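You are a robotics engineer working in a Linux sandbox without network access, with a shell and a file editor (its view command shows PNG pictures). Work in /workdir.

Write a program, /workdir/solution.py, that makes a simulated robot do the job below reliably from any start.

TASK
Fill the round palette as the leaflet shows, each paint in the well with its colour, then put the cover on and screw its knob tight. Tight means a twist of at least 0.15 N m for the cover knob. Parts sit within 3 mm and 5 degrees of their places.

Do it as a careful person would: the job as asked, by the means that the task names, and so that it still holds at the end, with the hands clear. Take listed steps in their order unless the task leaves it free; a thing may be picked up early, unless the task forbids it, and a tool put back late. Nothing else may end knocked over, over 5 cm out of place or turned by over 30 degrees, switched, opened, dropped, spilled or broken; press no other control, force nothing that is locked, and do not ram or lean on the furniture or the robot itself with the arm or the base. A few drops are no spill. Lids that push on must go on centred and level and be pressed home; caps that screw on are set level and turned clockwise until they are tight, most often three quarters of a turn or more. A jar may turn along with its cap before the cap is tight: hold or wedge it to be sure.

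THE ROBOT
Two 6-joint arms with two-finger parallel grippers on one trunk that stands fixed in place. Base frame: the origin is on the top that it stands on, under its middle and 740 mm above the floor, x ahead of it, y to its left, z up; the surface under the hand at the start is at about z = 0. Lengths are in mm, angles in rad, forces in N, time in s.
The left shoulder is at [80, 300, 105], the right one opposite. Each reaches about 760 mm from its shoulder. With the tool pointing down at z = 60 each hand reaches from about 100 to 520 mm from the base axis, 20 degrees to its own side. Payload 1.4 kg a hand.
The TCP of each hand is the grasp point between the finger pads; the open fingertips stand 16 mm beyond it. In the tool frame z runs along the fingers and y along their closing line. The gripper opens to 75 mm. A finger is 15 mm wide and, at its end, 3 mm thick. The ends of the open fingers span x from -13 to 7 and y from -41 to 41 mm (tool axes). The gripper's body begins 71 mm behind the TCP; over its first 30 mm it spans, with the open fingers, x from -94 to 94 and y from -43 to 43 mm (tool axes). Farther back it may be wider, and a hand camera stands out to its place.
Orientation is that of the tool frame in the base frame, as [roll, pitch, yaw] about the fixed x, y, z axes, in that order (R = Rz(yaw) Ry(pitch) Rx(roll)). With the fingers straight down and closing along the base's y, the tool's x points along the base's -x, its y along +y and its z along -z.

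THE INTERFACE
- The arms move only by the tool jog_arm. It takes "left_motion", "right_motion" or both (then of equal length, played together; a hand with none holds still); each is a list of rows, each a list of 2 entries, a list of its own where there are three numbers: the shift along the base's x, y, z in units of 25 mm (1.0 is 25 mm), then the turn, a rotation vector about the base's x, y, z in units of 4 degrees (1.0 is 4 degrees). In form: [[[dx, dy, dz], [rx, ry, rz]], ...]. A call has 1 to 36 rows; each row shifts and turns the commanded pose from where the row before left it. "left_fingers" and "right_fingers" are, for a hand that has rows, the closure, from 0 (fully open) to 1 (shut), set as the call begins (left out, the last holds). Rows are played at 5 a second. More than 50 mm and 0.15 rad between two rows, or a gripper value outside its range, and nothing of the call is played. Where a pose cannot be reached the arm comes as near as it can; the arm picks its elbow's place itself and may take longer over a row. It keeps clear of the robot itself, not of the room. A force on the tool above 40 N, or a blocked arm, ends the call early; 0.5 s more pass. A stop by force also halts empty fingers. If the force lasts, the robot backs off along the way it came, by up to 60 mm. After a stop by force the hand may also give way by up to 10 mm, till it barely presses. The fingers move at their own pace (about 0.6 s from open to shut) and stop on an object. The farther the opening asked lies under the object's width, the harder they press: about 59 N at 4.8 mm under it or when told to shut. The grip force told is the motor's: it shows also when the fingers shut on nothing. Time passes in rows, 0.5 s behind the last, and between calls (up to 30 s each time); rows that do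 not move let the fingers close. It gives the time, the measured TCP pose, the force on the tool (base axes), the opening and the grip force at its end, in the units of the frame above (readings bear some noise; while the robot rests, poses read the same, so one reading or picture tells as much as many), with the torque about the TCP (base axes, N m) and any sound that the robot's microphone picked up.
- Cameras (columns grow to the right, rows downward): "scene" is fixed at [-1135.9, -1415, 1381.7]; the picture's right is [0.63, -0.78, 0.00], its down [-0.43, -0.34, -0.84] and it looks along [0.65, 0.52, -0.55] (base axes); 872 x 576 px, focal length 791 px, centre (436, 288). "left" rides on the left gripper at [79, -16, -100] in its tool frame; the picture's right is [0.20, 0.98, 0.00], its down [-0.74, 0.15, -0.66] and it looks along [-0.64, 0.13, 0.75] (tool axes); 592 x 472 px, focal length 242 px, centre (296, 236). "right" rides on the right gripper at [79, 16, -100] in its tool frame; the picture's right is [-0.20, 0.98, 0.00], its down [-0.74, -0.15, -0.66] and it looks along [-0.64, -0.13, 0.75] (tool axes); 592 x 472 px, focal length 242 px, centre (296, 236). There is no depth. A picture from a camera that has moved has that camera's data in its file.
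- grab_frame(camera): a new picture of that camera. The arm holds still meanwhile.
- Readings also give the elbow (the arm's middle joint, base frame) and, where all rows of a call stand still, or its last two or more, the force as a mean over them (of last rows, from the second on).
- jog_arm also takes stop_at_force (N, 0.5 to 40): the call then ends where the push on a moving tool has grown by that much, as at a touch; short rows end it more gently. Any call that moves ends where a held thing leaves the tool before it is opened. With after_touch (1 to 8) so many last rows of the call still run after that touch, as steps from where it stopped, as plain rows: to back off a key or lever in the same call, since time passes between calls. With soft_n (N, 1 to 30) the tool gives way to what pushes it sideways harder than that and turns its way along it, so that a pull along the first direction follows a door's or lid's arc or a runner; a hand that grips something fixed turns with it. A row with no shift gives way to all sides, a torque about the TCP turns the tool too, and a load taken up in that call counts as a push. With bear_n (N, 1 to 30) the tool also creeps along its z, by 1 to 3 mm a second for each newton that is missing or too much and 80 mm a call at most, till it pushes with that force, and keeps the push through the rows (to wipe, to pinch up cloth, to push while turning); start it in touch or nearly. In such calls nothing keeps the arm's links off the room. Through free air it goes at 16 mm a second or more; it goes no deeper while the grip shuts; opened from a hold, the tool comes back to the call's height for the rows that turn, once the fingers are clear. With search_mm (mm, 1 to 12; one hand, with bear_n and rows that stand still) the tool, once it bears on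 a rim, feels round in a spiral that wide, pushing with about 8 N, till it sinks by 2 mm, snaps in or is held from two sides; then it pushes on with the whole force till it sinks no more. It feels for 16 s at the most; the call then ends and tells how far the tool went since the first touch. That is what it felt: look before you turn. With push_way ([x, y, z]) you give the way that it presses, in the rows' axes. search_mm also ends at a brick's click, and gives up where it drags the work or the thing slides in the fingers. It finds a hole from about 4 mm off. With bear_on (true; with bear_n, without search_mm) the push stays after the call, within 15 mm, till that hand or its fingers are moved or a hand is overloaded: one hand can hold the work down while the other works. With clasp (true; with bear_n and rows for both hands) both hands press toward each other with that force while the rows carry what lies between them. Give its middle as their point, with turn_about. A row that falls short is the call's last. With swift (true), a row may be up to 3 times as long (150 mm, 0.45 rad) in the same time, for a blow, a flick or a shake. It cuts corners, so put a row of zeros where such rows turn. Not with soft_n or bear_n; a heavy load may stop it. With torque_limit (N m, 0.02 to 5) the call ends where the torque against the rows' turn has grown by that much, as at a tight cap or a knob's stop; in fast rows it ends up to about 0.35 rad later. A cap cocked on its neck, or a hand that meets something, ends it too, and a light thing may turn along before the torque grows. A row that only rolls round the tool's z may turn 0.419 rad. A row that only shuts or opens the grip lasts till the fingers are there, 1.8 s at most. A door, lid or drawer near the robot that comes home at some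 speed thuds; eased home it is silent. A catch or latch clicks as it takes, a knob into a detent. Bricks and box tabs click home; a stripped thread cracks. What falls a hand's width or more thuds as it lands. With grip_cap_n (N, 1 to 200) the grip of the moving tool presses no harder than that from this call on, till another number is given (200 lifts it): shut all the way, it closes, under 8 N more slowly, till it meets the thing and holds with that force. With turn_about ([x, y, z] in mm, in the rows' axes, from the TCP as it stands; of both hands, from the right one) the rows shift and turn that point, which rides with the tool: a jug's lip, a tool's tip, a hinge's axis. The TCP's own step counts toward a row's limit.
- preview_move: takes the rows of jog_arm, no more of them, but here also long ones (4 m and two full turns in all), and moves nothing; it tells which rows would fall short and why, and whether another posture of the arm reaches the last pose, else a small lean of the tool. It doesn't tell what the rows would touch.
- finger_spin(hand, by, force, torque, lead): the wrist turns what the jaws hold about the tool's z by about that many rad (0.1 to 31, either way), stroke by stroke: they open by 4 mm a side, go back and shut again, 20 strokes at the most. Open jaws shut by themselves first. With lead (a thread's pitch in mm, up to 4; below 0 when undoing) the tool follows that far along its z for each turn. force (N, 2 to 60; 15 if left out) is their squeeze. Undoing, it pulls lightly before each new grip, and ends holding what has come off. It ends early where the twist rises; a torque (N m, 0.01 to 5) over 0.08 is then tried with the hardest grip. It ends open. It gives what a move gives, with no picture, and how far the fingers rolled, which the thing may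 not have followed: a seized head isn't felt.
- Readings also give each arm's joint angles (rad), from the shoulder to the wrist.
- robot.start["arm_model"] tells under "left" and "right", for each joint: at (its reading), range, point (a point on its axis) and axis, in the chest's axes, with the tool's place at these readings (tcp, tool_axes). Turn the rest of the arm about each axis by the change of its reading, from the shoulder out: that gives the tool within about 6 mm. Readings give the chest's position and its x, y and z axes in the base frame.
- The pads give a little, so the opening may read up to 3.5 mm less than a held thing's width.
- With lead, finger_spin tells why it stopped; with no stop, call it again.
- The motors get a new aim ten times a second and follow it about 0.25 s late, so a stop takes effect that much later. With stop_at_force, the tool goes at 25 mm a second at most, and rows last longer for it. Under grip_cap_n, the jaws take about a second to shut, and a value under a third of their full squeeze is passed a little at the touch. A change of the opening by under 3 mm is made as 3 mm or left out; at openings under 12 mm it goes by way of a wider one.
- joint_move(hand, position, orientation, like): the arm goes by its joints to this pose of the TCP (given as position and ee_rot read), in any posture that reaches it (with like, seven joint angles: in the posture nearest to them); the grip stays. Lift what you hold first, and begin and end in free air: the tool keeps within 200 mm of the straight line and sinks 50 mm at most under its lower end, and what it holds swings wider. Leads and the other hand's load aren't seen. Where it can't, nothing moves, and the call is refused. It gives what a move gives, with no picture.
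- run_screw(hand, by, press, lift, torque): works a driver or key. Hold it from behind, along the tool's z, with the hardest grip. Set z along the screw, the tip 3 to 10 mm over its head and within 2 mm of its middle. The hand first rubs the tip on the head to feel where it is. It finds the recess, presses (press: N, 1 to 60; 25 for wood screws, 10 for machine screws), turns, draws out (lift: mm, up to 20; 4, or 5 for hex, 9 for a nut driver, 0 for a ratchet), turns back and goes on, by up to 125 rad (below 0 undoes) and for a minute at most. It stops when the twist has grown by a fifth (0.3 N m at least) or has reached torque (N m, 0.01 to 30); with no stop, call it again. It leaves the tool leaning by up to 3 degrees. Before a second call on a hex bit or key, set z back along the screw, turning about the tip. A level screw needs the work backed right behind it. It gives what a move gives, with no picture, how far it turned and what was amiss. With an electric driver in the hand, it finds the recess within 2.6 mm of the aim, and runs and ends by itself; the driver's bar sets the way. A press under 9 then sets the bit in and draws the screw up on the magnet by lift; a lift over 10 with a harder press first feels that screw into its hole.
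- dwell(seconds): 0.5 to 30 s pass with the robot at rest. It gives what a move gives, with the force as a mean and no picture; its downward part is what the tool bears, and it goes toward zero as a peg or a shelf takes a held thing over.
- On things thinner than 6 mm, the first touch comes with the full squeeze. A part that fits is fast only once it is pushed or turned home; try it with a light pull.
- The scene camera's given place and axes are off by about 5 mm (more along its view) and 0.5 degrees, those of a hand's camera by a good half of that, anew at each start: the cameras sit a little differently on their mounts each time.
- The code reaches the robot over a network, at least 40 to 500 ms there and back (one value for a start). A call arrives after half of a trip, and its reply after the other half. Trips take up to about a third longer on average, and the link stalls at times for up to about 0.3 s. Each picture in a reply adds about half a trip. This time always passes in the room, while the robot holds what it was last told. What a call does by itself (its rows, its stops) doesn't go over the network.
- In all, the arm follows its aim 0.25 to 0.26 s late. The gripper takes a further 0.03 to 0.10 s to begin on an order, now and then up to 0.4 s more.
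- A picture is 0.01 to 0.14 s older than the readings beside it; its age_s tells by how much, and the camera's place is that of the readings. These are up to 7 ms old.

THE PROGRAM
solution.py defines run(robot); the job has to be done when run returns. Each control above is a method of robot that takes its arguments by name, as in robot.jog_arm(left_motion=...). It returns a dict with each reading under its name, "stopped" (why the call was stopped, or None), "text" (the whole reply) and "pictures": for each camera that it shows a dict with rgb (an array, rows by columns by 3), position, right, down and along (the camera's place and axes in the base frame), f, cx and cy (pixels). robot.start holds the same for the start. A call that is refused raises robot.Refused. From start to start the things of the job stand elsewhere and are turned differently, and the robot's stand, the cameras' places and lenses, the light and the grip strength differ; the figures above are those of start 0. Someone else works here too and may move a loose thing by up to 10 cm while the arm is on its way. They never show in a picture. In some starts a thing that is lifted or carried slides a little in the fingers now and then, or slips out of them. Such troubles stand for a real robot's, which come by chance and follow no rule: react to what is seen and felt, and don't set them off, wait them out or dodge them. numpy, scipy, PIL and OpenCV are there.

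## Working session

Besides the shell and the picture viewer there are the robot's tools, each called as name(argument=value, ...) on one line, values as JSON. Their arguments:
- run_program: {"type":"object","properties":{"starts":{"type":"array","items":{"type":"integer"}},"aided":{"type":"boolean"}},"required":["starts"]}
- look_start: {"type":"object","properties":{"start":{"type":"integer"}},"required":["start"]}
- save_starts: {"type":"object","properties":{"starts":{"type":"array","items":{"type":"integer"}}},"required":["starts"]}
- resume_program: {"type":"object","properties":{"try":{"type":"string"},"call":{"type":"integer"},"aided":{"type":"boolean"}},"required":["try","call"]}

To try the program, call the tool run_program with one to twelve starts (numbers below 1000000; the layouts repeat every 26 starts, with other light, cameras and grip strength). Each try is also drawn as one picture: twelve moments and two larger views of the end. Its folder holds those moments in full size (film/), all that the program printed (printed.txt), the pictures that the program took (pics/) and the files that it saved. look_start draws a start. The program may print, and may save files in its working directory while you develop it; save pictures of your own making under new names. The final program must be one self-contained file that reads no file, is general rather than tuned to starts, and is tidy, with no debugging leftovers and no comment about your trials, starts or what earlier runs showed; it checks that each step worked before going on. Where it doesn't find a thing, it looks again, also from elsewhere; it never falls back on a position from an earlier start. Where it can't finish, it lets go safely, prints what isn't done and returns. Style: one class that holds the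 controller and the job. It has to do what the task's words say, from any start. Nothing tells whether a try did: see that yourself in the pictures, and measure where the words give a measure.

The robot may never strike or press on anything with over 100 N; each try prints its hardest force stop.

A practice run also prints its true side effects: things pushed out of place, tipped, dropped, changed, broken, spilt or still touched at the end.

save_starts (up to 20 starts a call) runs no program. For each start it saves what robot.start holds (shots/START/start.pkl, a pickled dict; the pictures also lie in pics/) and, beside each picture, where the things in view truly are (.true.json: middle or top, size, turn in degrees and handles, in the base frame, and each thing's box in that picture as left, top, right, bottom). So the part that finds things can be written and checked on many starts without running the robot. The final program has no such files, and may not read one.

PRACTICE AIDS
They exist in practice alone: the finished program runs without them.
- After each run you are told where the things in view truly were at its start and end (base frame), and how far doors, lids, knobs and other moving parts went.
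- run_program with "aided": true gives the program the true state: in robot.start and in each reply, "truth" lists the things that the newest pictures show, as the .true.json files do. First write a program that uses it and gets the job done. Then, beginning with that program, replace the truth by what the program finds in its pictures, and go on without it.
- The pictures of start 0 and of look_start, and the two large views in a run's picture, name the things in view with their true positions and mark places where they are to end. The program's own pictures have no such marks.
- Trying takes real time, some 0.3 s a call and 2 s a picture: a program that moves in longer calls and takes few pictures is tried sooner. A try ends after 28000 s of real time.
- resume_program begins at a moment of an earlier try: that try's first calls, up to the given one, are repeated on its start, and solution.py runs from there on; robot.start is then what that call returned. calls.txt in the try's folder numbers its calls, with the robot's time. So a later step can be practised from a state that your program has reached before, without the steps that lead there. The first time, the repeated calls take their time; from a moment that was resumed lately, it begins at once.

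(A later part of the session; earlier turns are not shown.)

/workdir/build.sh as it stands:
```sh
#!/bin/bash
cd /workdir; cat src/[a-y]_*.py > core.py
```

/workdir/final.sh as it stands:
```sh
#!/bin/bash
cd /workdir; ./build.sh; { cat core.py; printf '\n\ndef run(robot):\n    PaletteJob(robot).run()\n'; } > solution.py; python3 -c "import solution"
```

View /workdir/tmp/a.png

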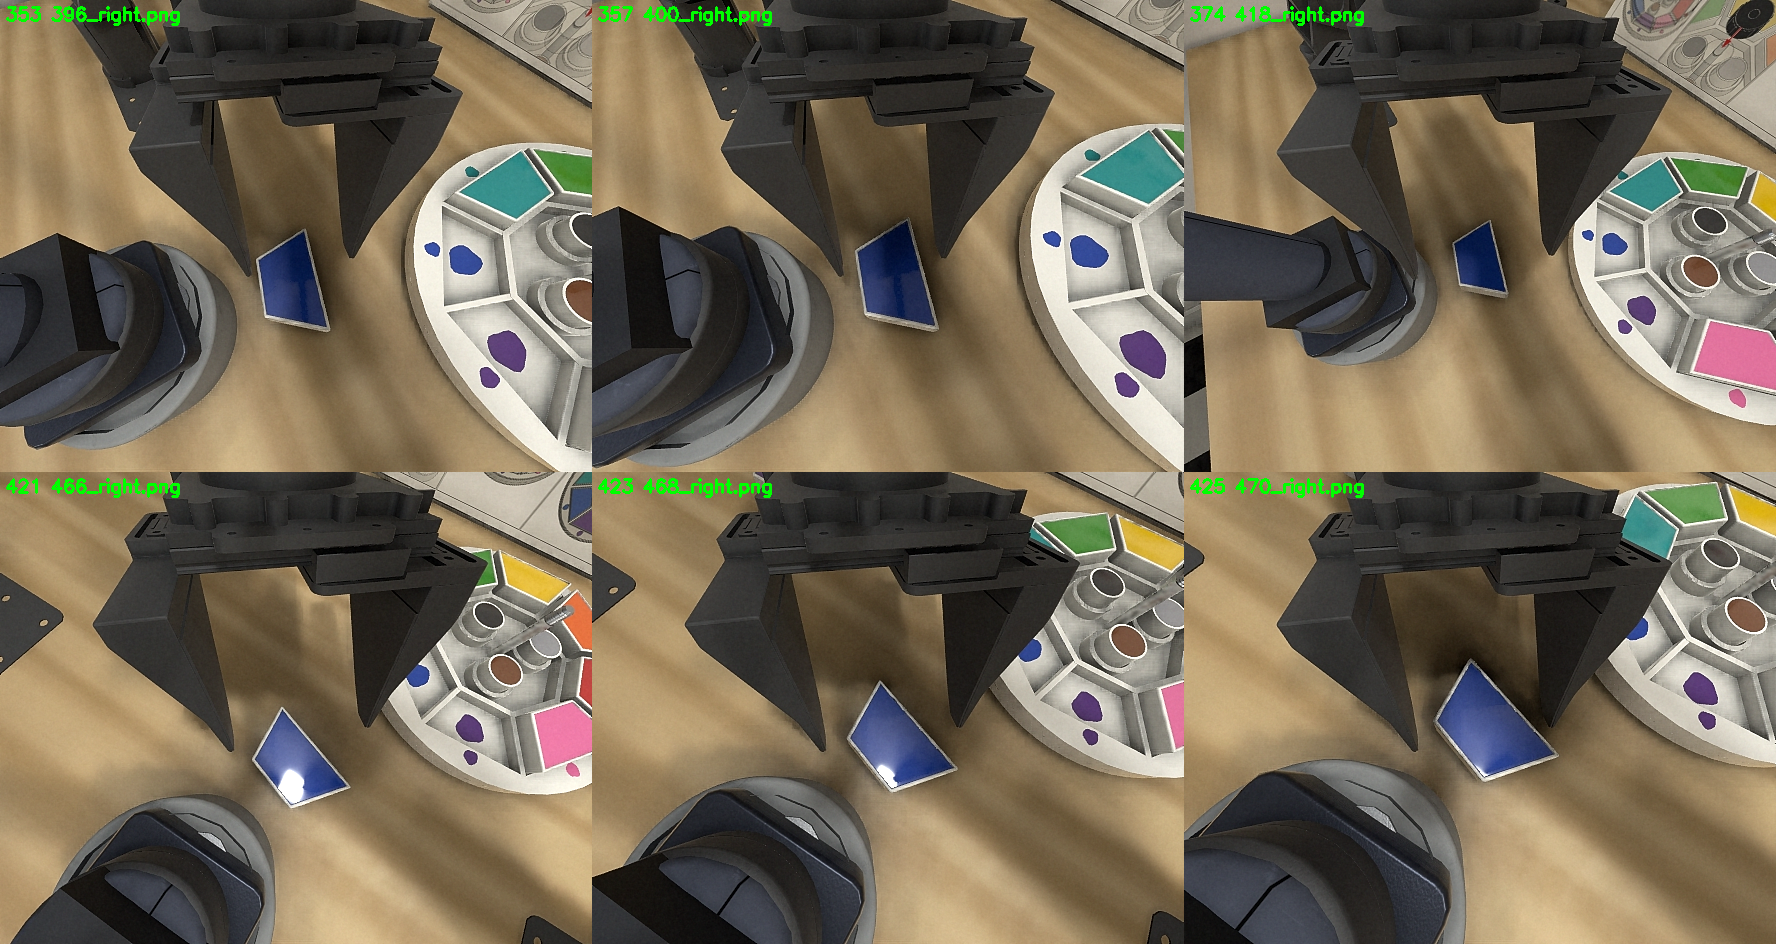

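View /workdir/tmp/b.png

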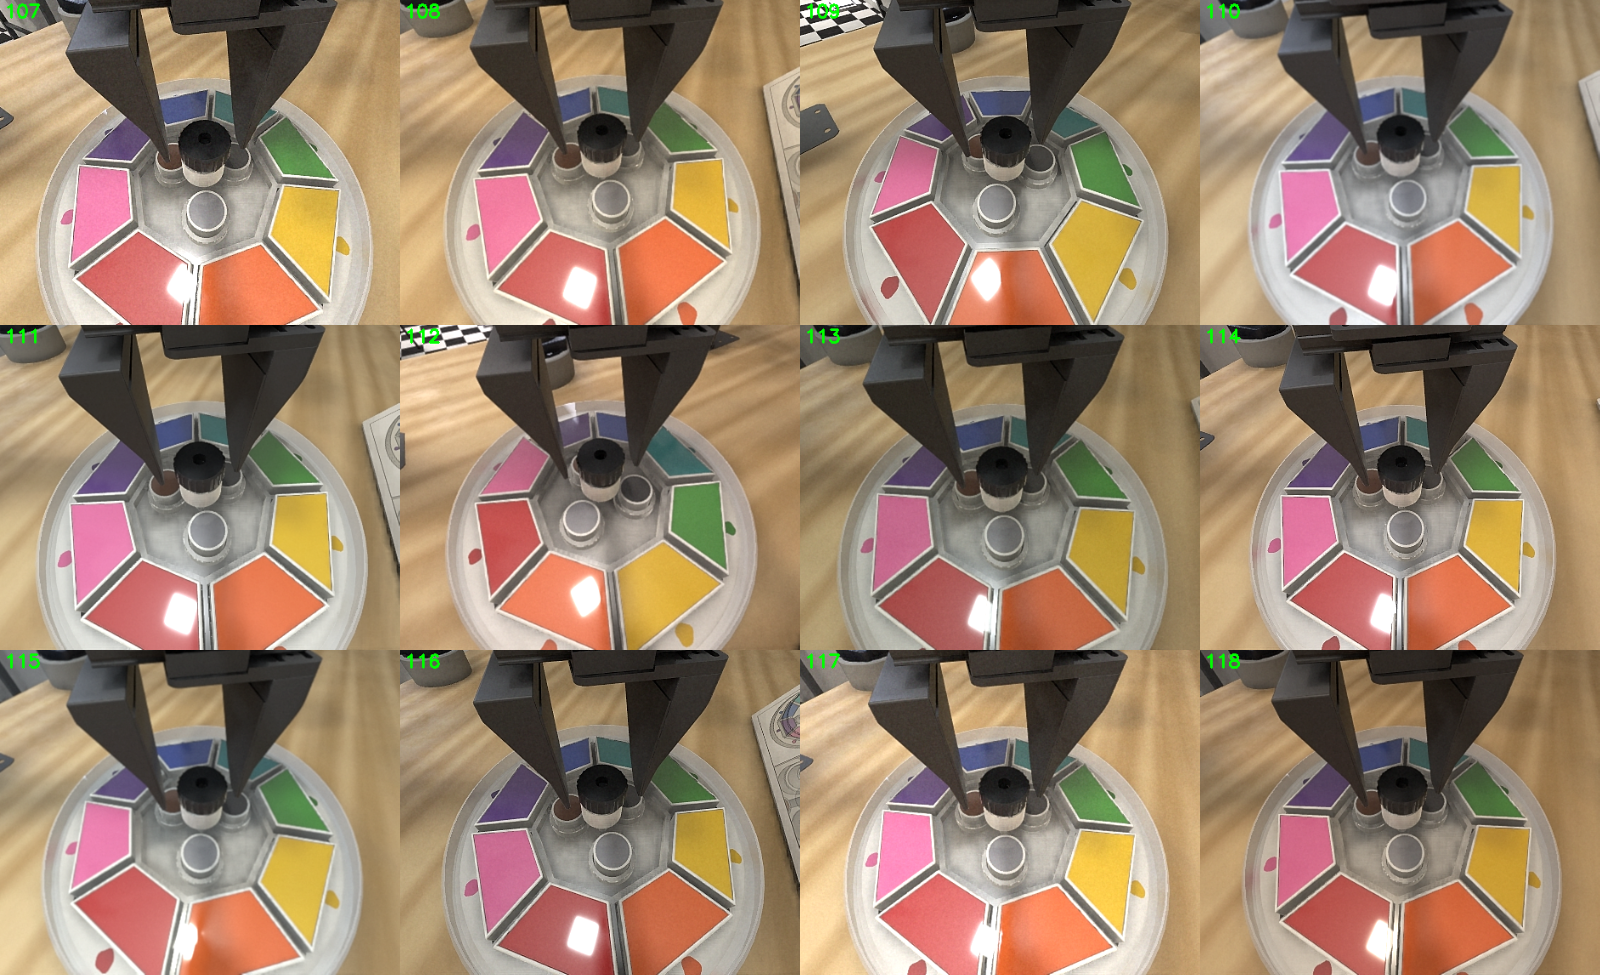

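```bash
cd /workdir && cat > dev90.py <<'E'
import re,glob,numpy as np
for d in sorted(glob.glob('runs/04[236]_*')):
    L=open(d+'/notes.txt').read().split('\n')
    K=[re.search(r'knob z (\S+) q \S+ \(\[.*?, .*?, (.*?)\], (.*?), .*?\) \(\[.*?\], (.*?),',l) for l in L if 'knob z' in l]
    K=np.array([[float(x) if x!='None' else np.nan for x in k.groups()] for k in K if k])
    st=-((K[1:,2]-K[:-1,2]-20)%360+20-360)
    T=[l.split('takes twist')[1].split() for l in L if 'takes twist' in l]
    print(d[5:],'first z',K[0,1],'n',len(K),'total %.0f'%st.sum(),'last steps',st[-4:],'end yaw rel %.0f'%((K[-1,2]-K[-1,3])%360-360),'est z %.1f'%K[-1,0],[(t[0][0],round(float(t[2]),2),float(t[4])) for t in T])
E
python3 dev90.py; grep -n 'TWIST\|PITCH' src/a_head.py; cat src/z_exp9.py src/z_exp10.py | head -70
```

```text
042_start64 first z 73.0 n 11 total 2076 last steps [209. 210. 208. 194.] end yaw rel -68 est z 57.6 [('T', 0.07, 0.38)]
042_start68 first z 73.0 n 11 total 2077 last steps [210. 209. 211. 189.] end yaw rel -207 est z 57.3 [('T', 0.04, 0.5)]
042_start70 first z 73.0 n 11 total 2078 last steps [210. 209. 210. 195.] end yaw rel -218 est z 57.7 [('T', 0.06, 0.38)]
042_start73 first z 73.0 n 11 total 2080 last steps [209. 210. 210. 200.] end yaw rel -114 est z 57.6 [('T', 0.06, 0.37)]
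042_start74 first z 73.0 n 11 total 2077 last steps [210. 210. 208. 193.] end yaw rel -137 est z 57.7 [('T', 0.02, 0.36)]
042_start75 first z 73.0 n 11 total 2078 last steps [209. 209. 210. 199.] end yaw rel -60 est z 57.3 [('T', 0.06, 0.42)]
042_start76 first z 73.0 n 13 total 2079 last steps [207. 208. 211. 200.] end yaw rel -238 est z 57.2 [('T', 0.07, 0.45)]
042_start77 first z 73.0 n 11 total 2079 last steps [209. 208. 209. 199.] end yaw rel -130 est z 57.6 [('T', 0.04, 0.47)]
042_start78 first z 73.0 n 11 total 2080 last steps [208. 210. 212. 193.] end yaw rel -102 est z 57.1 [('T', 0.05, 0.48)]
042_start79 first z 73.0 n 12 total 2081 last steps [211. 211. 192.  -0.] end yaw rel -123 est z 57.9 [('F', 0.06, 0.34), ('T', 0.06, 0.5)]
042_start80 first z 73.0 n 13 total 2081 last steps [210. 190.   1.   1.] end yaw rel -345 est z 57.5 [('F', 0.06, 0.36), ('F', 0.06, 0.35), ('T', 0.06, 0.37)]
042_start81 first z 73.0 n 11 total 2079 last steps [210. 210. 210. 194.] end yaw rel -76 est z 57.5 [('T', 0.05, 0.37)]
043_start82 first z 73.0 n 11 total 2075 last steps [211. 209. 209. 187.] end yaw rel -111 est z 57.6 [('T', 0.05, 0.39)]
043_start83 first z 73.0 n 11 total 2079 last steps [207. 209. 207. 204.] end yaw rel -105 est z 57.8 [('T', 0.07, 0.37)]
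043_start84 first z 73.0 n 11 total 2077 last steps [210. 209. 210. 189.] end yaw rel -78 est z 57.5 [('T', 0.07, 0.44)]
043_start85 first z 73.0 n 11 total 2079 last steps [211. 210. 210. 191.] end yaw rel -53 est z 57.3 [('T', 0.07, 0.41)]
043_start87 first z 73.0 n 11 total 2078 last steps [210. 209. 211. 192.] end yaw rel -75 est z 57.6 [('T', 0.06, 0.37)]
043_start88 first z 73.0 n 11 total 2078 last steps [209. 211. 209. 190.] end yaw rel -100 est z 57.6 [('T', 0.06, 0.38)]
043_start89 first z 73.0 n 11 total 2081 last steps [209. 208. 212. 198.] end yaw rel -135 est z 57.7 [('T', 0.05, 0.51)]
043_start90 first z 73.0 n 12 total 2080 last steps [209. 209. 193.   3.] end yaw rel -76 est z 57.6 [('F', 0.06, 0.34), ('T', 0.06, 0.48)]
043_start91 first z 73.0 n 11 total 2079 last steps [210. 208. 211. 200.] end yaw rel -53 est z 57.6 [('T', 0.06, 0.39)]
043_start92 first z 73.0 n 12 total 2079 last steps [209. 211. 188.   2.] end yaw rel -195 est z 57.5 [('F', 0.07, 0.34), ('T', 0.07, 0.45)]
043_start93 first z 73.0 n 11 total 2079 last steps [209. 209. 209. 199.] end yaw rel -203 est z 57.5 [('T', 0.06, 0.41)]
043_start94 first z 73.0 n 11 total 2077 last steps [210. 210. 210. 190.] end yaw rel -208 est z 57.3 [('T', 0.06, 0.45)]
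046_start100 first z 73.0 n 12 total 2086 last steps [209. 208. 209.   2.] end yaw rel -129 est z 57.4 [('F', 0.07, 0.37), ('T', 0.07, 0.43)]
046_start101 first z 73.0 n 11 total 2079 last steps [210. 210. 211. 192.] end yaw rel -56 est z 57.3 [('T', 0.06, 0.38)]
046_start102 first z 73.0 n 11 total 2080 last steps [209. 210. 211. 193.] end yaw rel -15 est z 57.6 [('T', 0.06, 0.44)]
046_start103 first z 73.0 n 13 total 2081 last steps [209. 187.   2.   1.] end yaw rel -134 est z 57.8 [('F', 0.06, 0.34), ('F', 0.06, 0.35), ('T', 0.06, 0.39)]
046_start104 first z 73.0 n 11 total 2080 last steps [209. 210. 210. 195.] end yaw rel -104 est z 57.4 [('T', 0.04, 0.48)]
046_start105 first z 73.0 n 11 total 2078 last steps [211. 211. 209. 186.] end yaw rel -116 est z 57.5 [('T', 0.05, 0.37)]
046_start106 first z 73.0 n 11 total 2077 last steps [208. 210. 208. 195.] end yaw rel -339 est z 57.4 [('T', 0.08, 0.4)]
046_start95 first z 73.0 n 11 total 2081 last steps [208. 208. 209. 200.] end yaw rel -195 est z 57.3 [('T', 0.06, 0.41)]
046_start96 first z 73.0 n 11 total 2078 last steps [209. 211. 210. 188.] end yaw rel -218 est z 57.5 [('T', 0.06, 0.48)]
046_start97 first z 73.0 n 11 total 2076 last steps [212. 210. 211. 180.] end yaw rel -99 est z 57.5 [('T', 0.04, 0.39)]
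046_start98 first z 73.0 n 11 total 2079 last steps [210. 210. 210. 194.] end yaw rel -119 est z 57.5 [('T', 0.07, 0.38)]
046_start99 first z 73.0 n 11 total 2079 last steps [210. 210. 208. 198.] end yaw rel -107 est z 57.8 [('T', 0.06, 0.45)]
64:PITCH, TWIST = 1.25, 0.3
75:PITCH_STOP = -0.035
def run(robot):
    J = Dev(Spy(robot)); out = []; rng = np.random.default_rng(1)
    for h in HANDS:
        J.state[J.arms[h].states] = 0
    J.known['palette'] = upright(340, -200)
    J.travel('left', J.lookout('left', *REST), 75)
    def ray(h, tools, tag, w):
        js = []
        for t in tools:
            j = J.joints_for(h, t, 0.02)
            if j is None:
                if js: break
                continue
            js.append(j)
        if len(js) < 8 or J.body_gap(h, js[-1]) > 60: return
        try: r = robot.preview_move(**{h + '_motion': J.rows(h, js)}).get(f'{h} hand would fall short')
        except robot.Refused as e: return
        out.append((h, tag, w, np.array(js), r))
    def attitude():
        return rng.uniform(-12, 42) * DEG * (rng.random() < .7), rng.uniform(-28, 28) * DEG * (rng.random() < .6), rng.uniform(-112, 112) * DEG
    def at(h, p, pitch, sway, roll):
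        q = p - J.arms[h].base; po = np.array([np.arctan2(q[1], q[0]), length(q[:2]), 100, pitch, sway, roll])
        for _ in range(12):
            e = p - J.tool_of(h, po)[:3, 3]; c, s = np.cos(po[0]), np.sin(po[0])
            po[:3] += [0.7 * (e[1] * c - e[0] * s) / max(po[1], 100), 0.7 * (e[0] * c + e[1] * s), e[2]]
        return J.tool_of(h, po)
    for w in (44, 75):
        J.travel('right', J.lookout('right', 0, 260, 190, 0, 0), w); n = len(out)
        while len(out) < n + 450:
            p, s, r = attitude(); z = rng.choice([20, rng.uniform(15, 160)], p=[.3, .7]); sw = rng.uniform(-90, 60) * DEG * (rng.random() < .5)
            t = J.tool_of('right', [0, 200, 0, p, s, r])[:3, 3] - J.arms['right'].base
            ray('right', [J.tool_of('right', [sw, 200 - t[0] + rad, z - 105 - t[2], p, s, r]) for rad in np.linspace(225, 40, 36)], 'base', w)
        J.travel('right', J.lookout('right', 45, 330, 190, 0, 0), w); n = len(out)
        while len(out) < n + 300:
            p, s, r = attitude(); z = rng.choice([20, rng.uniform(15, 160)], p=[.3, .7]); y = rng.uniform(-130, 110)
            ray('right', [at('right', np.array([x, y, z]), p, s, r) for x in np.linspace(215, 5, 36)], 'pole', w)
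    pickle.dump(out, open('rays.pkl', 'wb'))
    print(len(out), sum(o[4] is not None for o in out))
def run(robot):
    J = Dev(Spy(robot))
    try:
        J.begin()
        for name, want, skew in [('orange', 32, 30), ('green', 40, 30), ('pink', 0, 30), ('teal', 16, 15), ('orange', 40, 15), ('green', 32, 30), ('pink', 16, 15), ('yellow', 24, 30)]:
            for _ in range(3):
                J.find(name); pose = J.known[name]
                ways = [w for h in HANDS for w in J.holds(h, name, pose, [(t, 0, k) for t in (want, -want) for k in (skew, -skew)])]
                if not ways: print(name, 'no way'); break
                _, hand, hold = min(ways, key=lambda w: w[0] + J.posture_of(w[1], pose @ w[2])[3] * 30)
                t0 = J.true(name); n0 = J.robot.n
                try:
                    J.pick(name, hand, hold); arm = J.arms[hand]
                    if not arm.held: continue
                    print(n0, name, hand, want, skew, t0, '->', J.true(name), 'w', J.readings[hand + '_grip_width'], 'expected %.1f' % width_of(name, arm.grip), showd(difference(inverse(arm.grip), hold)), J.q())
                    J.readings = robot.dwell(seconds=5); J.check_load(J.look(hand)); print('    after 5 s', J.true(name), J.readings[hand + '_grip_width'])
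                    J.settle(hand, raised(pose @ inverse(arm.grip), 0.5), 6); J.release(hand, 8); J.lift(hand, 40); J.see_all(J.look(hand)); print('    down', J.true(name))
                except Failure as e:
                    print(n0, name, hand, want, skew, 'FAIL', e, J.readings[hand + '_grip_width']); J.arms[hand].held = None; J.draw_up(hand); J.known.pop(name, None); J.see_all(J.look(hand), [name]); print('    ', t0, '->', J.true(name))
                break
    finally:
        J.dump()
```

```bash
cd /workdir && cp solution.py tmp/final_047.py && tail -8 runs/047_start118/calls.txt && cat > solution.py <<'E'
def run(robot):
    def knob(r):
        return [(t['centre'], t['yaw']) for t in r.get('truth') or [] if t['name'] in ('cover knob', 'round palette')]
    print(robot.start['right_position'], robot.start['right_grip_width'])
    r = robot.jog_arm(right_motion=[[[0, 0, 0], [0, 0, -1.5]]] * 14)
    r = robot.jog_arm(right_motion=[[[0, 0, 0], [0, 0, 0.25]]] * 14)
    print('free, turning back', r['right_moment'][2], knob(robot.grab_frame(camera='right')))
    r = robot.jog_arm(right_motion=[[[0, 0, 0], [0, 0, 0]]] * 4, right_fingers=1.0)
    for i in range(14):
        r = robot.jog_arm(right_motion=[[[0, 0, 0], [0, 0, 0.25 if i < 10 else 1]]] * 2)
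        print(i, r['right_moment'][2], r['right_grip_width'], knob(robot.grab_frame(camera='right')))
E
```

```text
447 966.0 s jog_arm
448 967.3 s jog_arm
449 968.8 s jog_arm
450 973.5 s jog_arm
451 974.8 s jog_arm
452 975.7 s jog_arm
453 977.2 s jog_arm
454 978.2 s jog_arm
```

```bash
cd /workdir && tail -18 runs/047_start118/calls.txt | head -12
```

```text
437 936.8 s grab_frame
438 938.5 s jog_arm
439 946.5 s jog_arm
440 950.7 s jog_arm
441 952.3 s jog_arm
442 954.1 s jog_arm
443 955.6 s jog_arm
444 961.6 s jog_arm
445 964.0 s jog_arm
446 964.2 s grab_frame
447 966.0 s jog_arm
448 967.3 s jog_arm
```

resume_program(try="047_start118", call=446, aided=true)

```text
start 118: the program ran to its end; ended at 994 s after 32 calls; force stops 0; side effects: cw knob is still touched; picture: runs/048_start118/film.png
truly, at the start (base frame, mm): round palette middle [359.0, -185.0, 35.0], turned -91.0 degrees; blue paint pan middle [191.0, -109.0, 10.0], turned 12.0 degrees; red paint pan middle [385.0, -15.0, 10.0], turned 1.0 degrees; green paint pan middle [495.0, -18.0, 10.0], turned -5.0 degrees; yellow paint pan middle [320.0, 31.0, 10.0], turned 7.0 degrees; purple paint pan middle [383.0, 77.0, 10.0], turned 2.0 degrees; orange paint pan middle [512.0, 92.0, 10.0], turned -24.0 degrees; teal paint pan middle [264.0, 166.0, 10.0], turned -45.0 degrees; pink paint pan middle [412.0, 196.0, 10.0], turned -3.0 degrees; grey paint pot middle [184.0, -371.0, 10.0], turned -107.0 degrees; black paint pot middle [216.0, -423.0, 10.0], turned -97.0 degrees; brown paint pot middle [227.0, -528.0, 10.0], turned -64.0 degrees; palette cover middle [404.0, -485.0, 18.0], turned -86.0 degrees; cover knob middle [566.0, 181.0, 9.0], turned -60.0 degrees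; palette leaflet middle [646.0, -208.0, 133.0], turned -89.0 degrees; saucer middle [57.0, -535.0, 14.0], turned -90.0 degrees
truly, at the end (base frame, mm): round palette middle [359.0, -185.0, 35.0], turned -91.0 degrees; blue paint pan middle [308.0, -132.0, 22.0], turned 134.0 degrees; red paint pan middle [359.0, -259.0, 22.0], turned -91.0 degrees; green paint pan middle [412.0, -134.0, 22.0], turned 44.0 degrees; yellow paint pan middle [434.0, -187.0, 22.0], turned -1.0 degrees; purple paint pan middle [286.0, -183.0, 22.0], turned 179.0 degrees; orange paint pan middle [411.0, -238.0, 22.0], turned -46.0 degrees; teal paint pan middle [360.0, -111.0, 22.0], turned 89.0 degrees; pink paint pan middle [306.0, -236.0, 22.0], turned -136.0 degrees; grey paint pot middle [373.0, -210.0, 22.0], turned -107.0 degrees; black paint pot middle [374.0, -161.0, 22.0], turned 7.0 degrees; brown paint pot middle [330.0, -184.0, 22.0], turned -3.0 degrees; palette cover middle [359.0, -185.0, 39.0], turned -43.0 degrees; cover knob middle [359.0, -185.0, 66.0], turned 122.0 degrees; palette leaflet middle [646.0, -208.0, 133.0], turned -89.0 degrees
[357.1, -187.7, 80.0] 46.1
free, turning back -0.01 [([359.0, -185.0, 35.0], -91.0), ([359.0, -185.0, 66.0], 74.0)]
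0 -0.07 30.4 [([359.0, -185.0, 35.0], -91.0), ([359.0, -185.0, 66.0], 74.0)]
1 -0.28 30.2 [([359.0, -185.0, 35.0], -91.0), ([359.0, -185.0, 66.0], 75.0)]
2 -0.28 30.2 [([359.0, -185.0, 35.0], -91.0), ([359.0, -185.0, 66.0], 75.0)]
3 -0.32 30.1 [([359.0, -185.0, 35.0], -91.0), ([359.0, -185.0, 66.0], 76.0)]
4 -0.25 30.1 [([359.0, -185.0, 35.0], -91.0), ([359.0, -185.0, 66.0], 78.0)]
5 -0.27 30.1 [([359.0, -185.0, 35.0], -91.0), ([359.0, -185.0, 66.0], 80.0)]
6 -0.22 30.1 [([359.0, -185.0, 35.0], -91.0), ([359.0, -185.0, 66.0], 82.0)]
7 -0.16 30.1 [([359.0, -185.0, 35.0], -91.0), ([359.0, -185.0, 66.0], 84.0)]
8 -0.15 30.1 [([359.0, -185.0, 35.0], -91.0), ([359.0, -185.0, 66.0], 87.0)]
9 -0.16 30.1 [([359.0, -185.0, 35.0], -91.0), ([359.0, -185.0, 66.0], 89.0)]
10 -0.07 30.1 [([359.0, -185.0, 35.0], -91.0), ([359.0, -185.0, 66.0], 98.0)]
11 -0.06 30.1 [([359.0, -185.0, 35.0], -91.0), ([359.0, -185.0, 66.0], 106.0)]
12 -0.05 30.1 [([359.0, -185.0, 35.0], -91.0), ([359.0, -185.0, 66.0], 114.0)]
13 -0.07 30.1 [([359.0, -185.0, 35.0], -91.0), ([359.0, -185.0, 66.0], 122.0)]
```

```bash
cd /workdir && ./final.sh && cmp solution.py tmp/final_047.py && cmp solution.py runs/047_start118/solution.py && echo same
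```

```text
same
```

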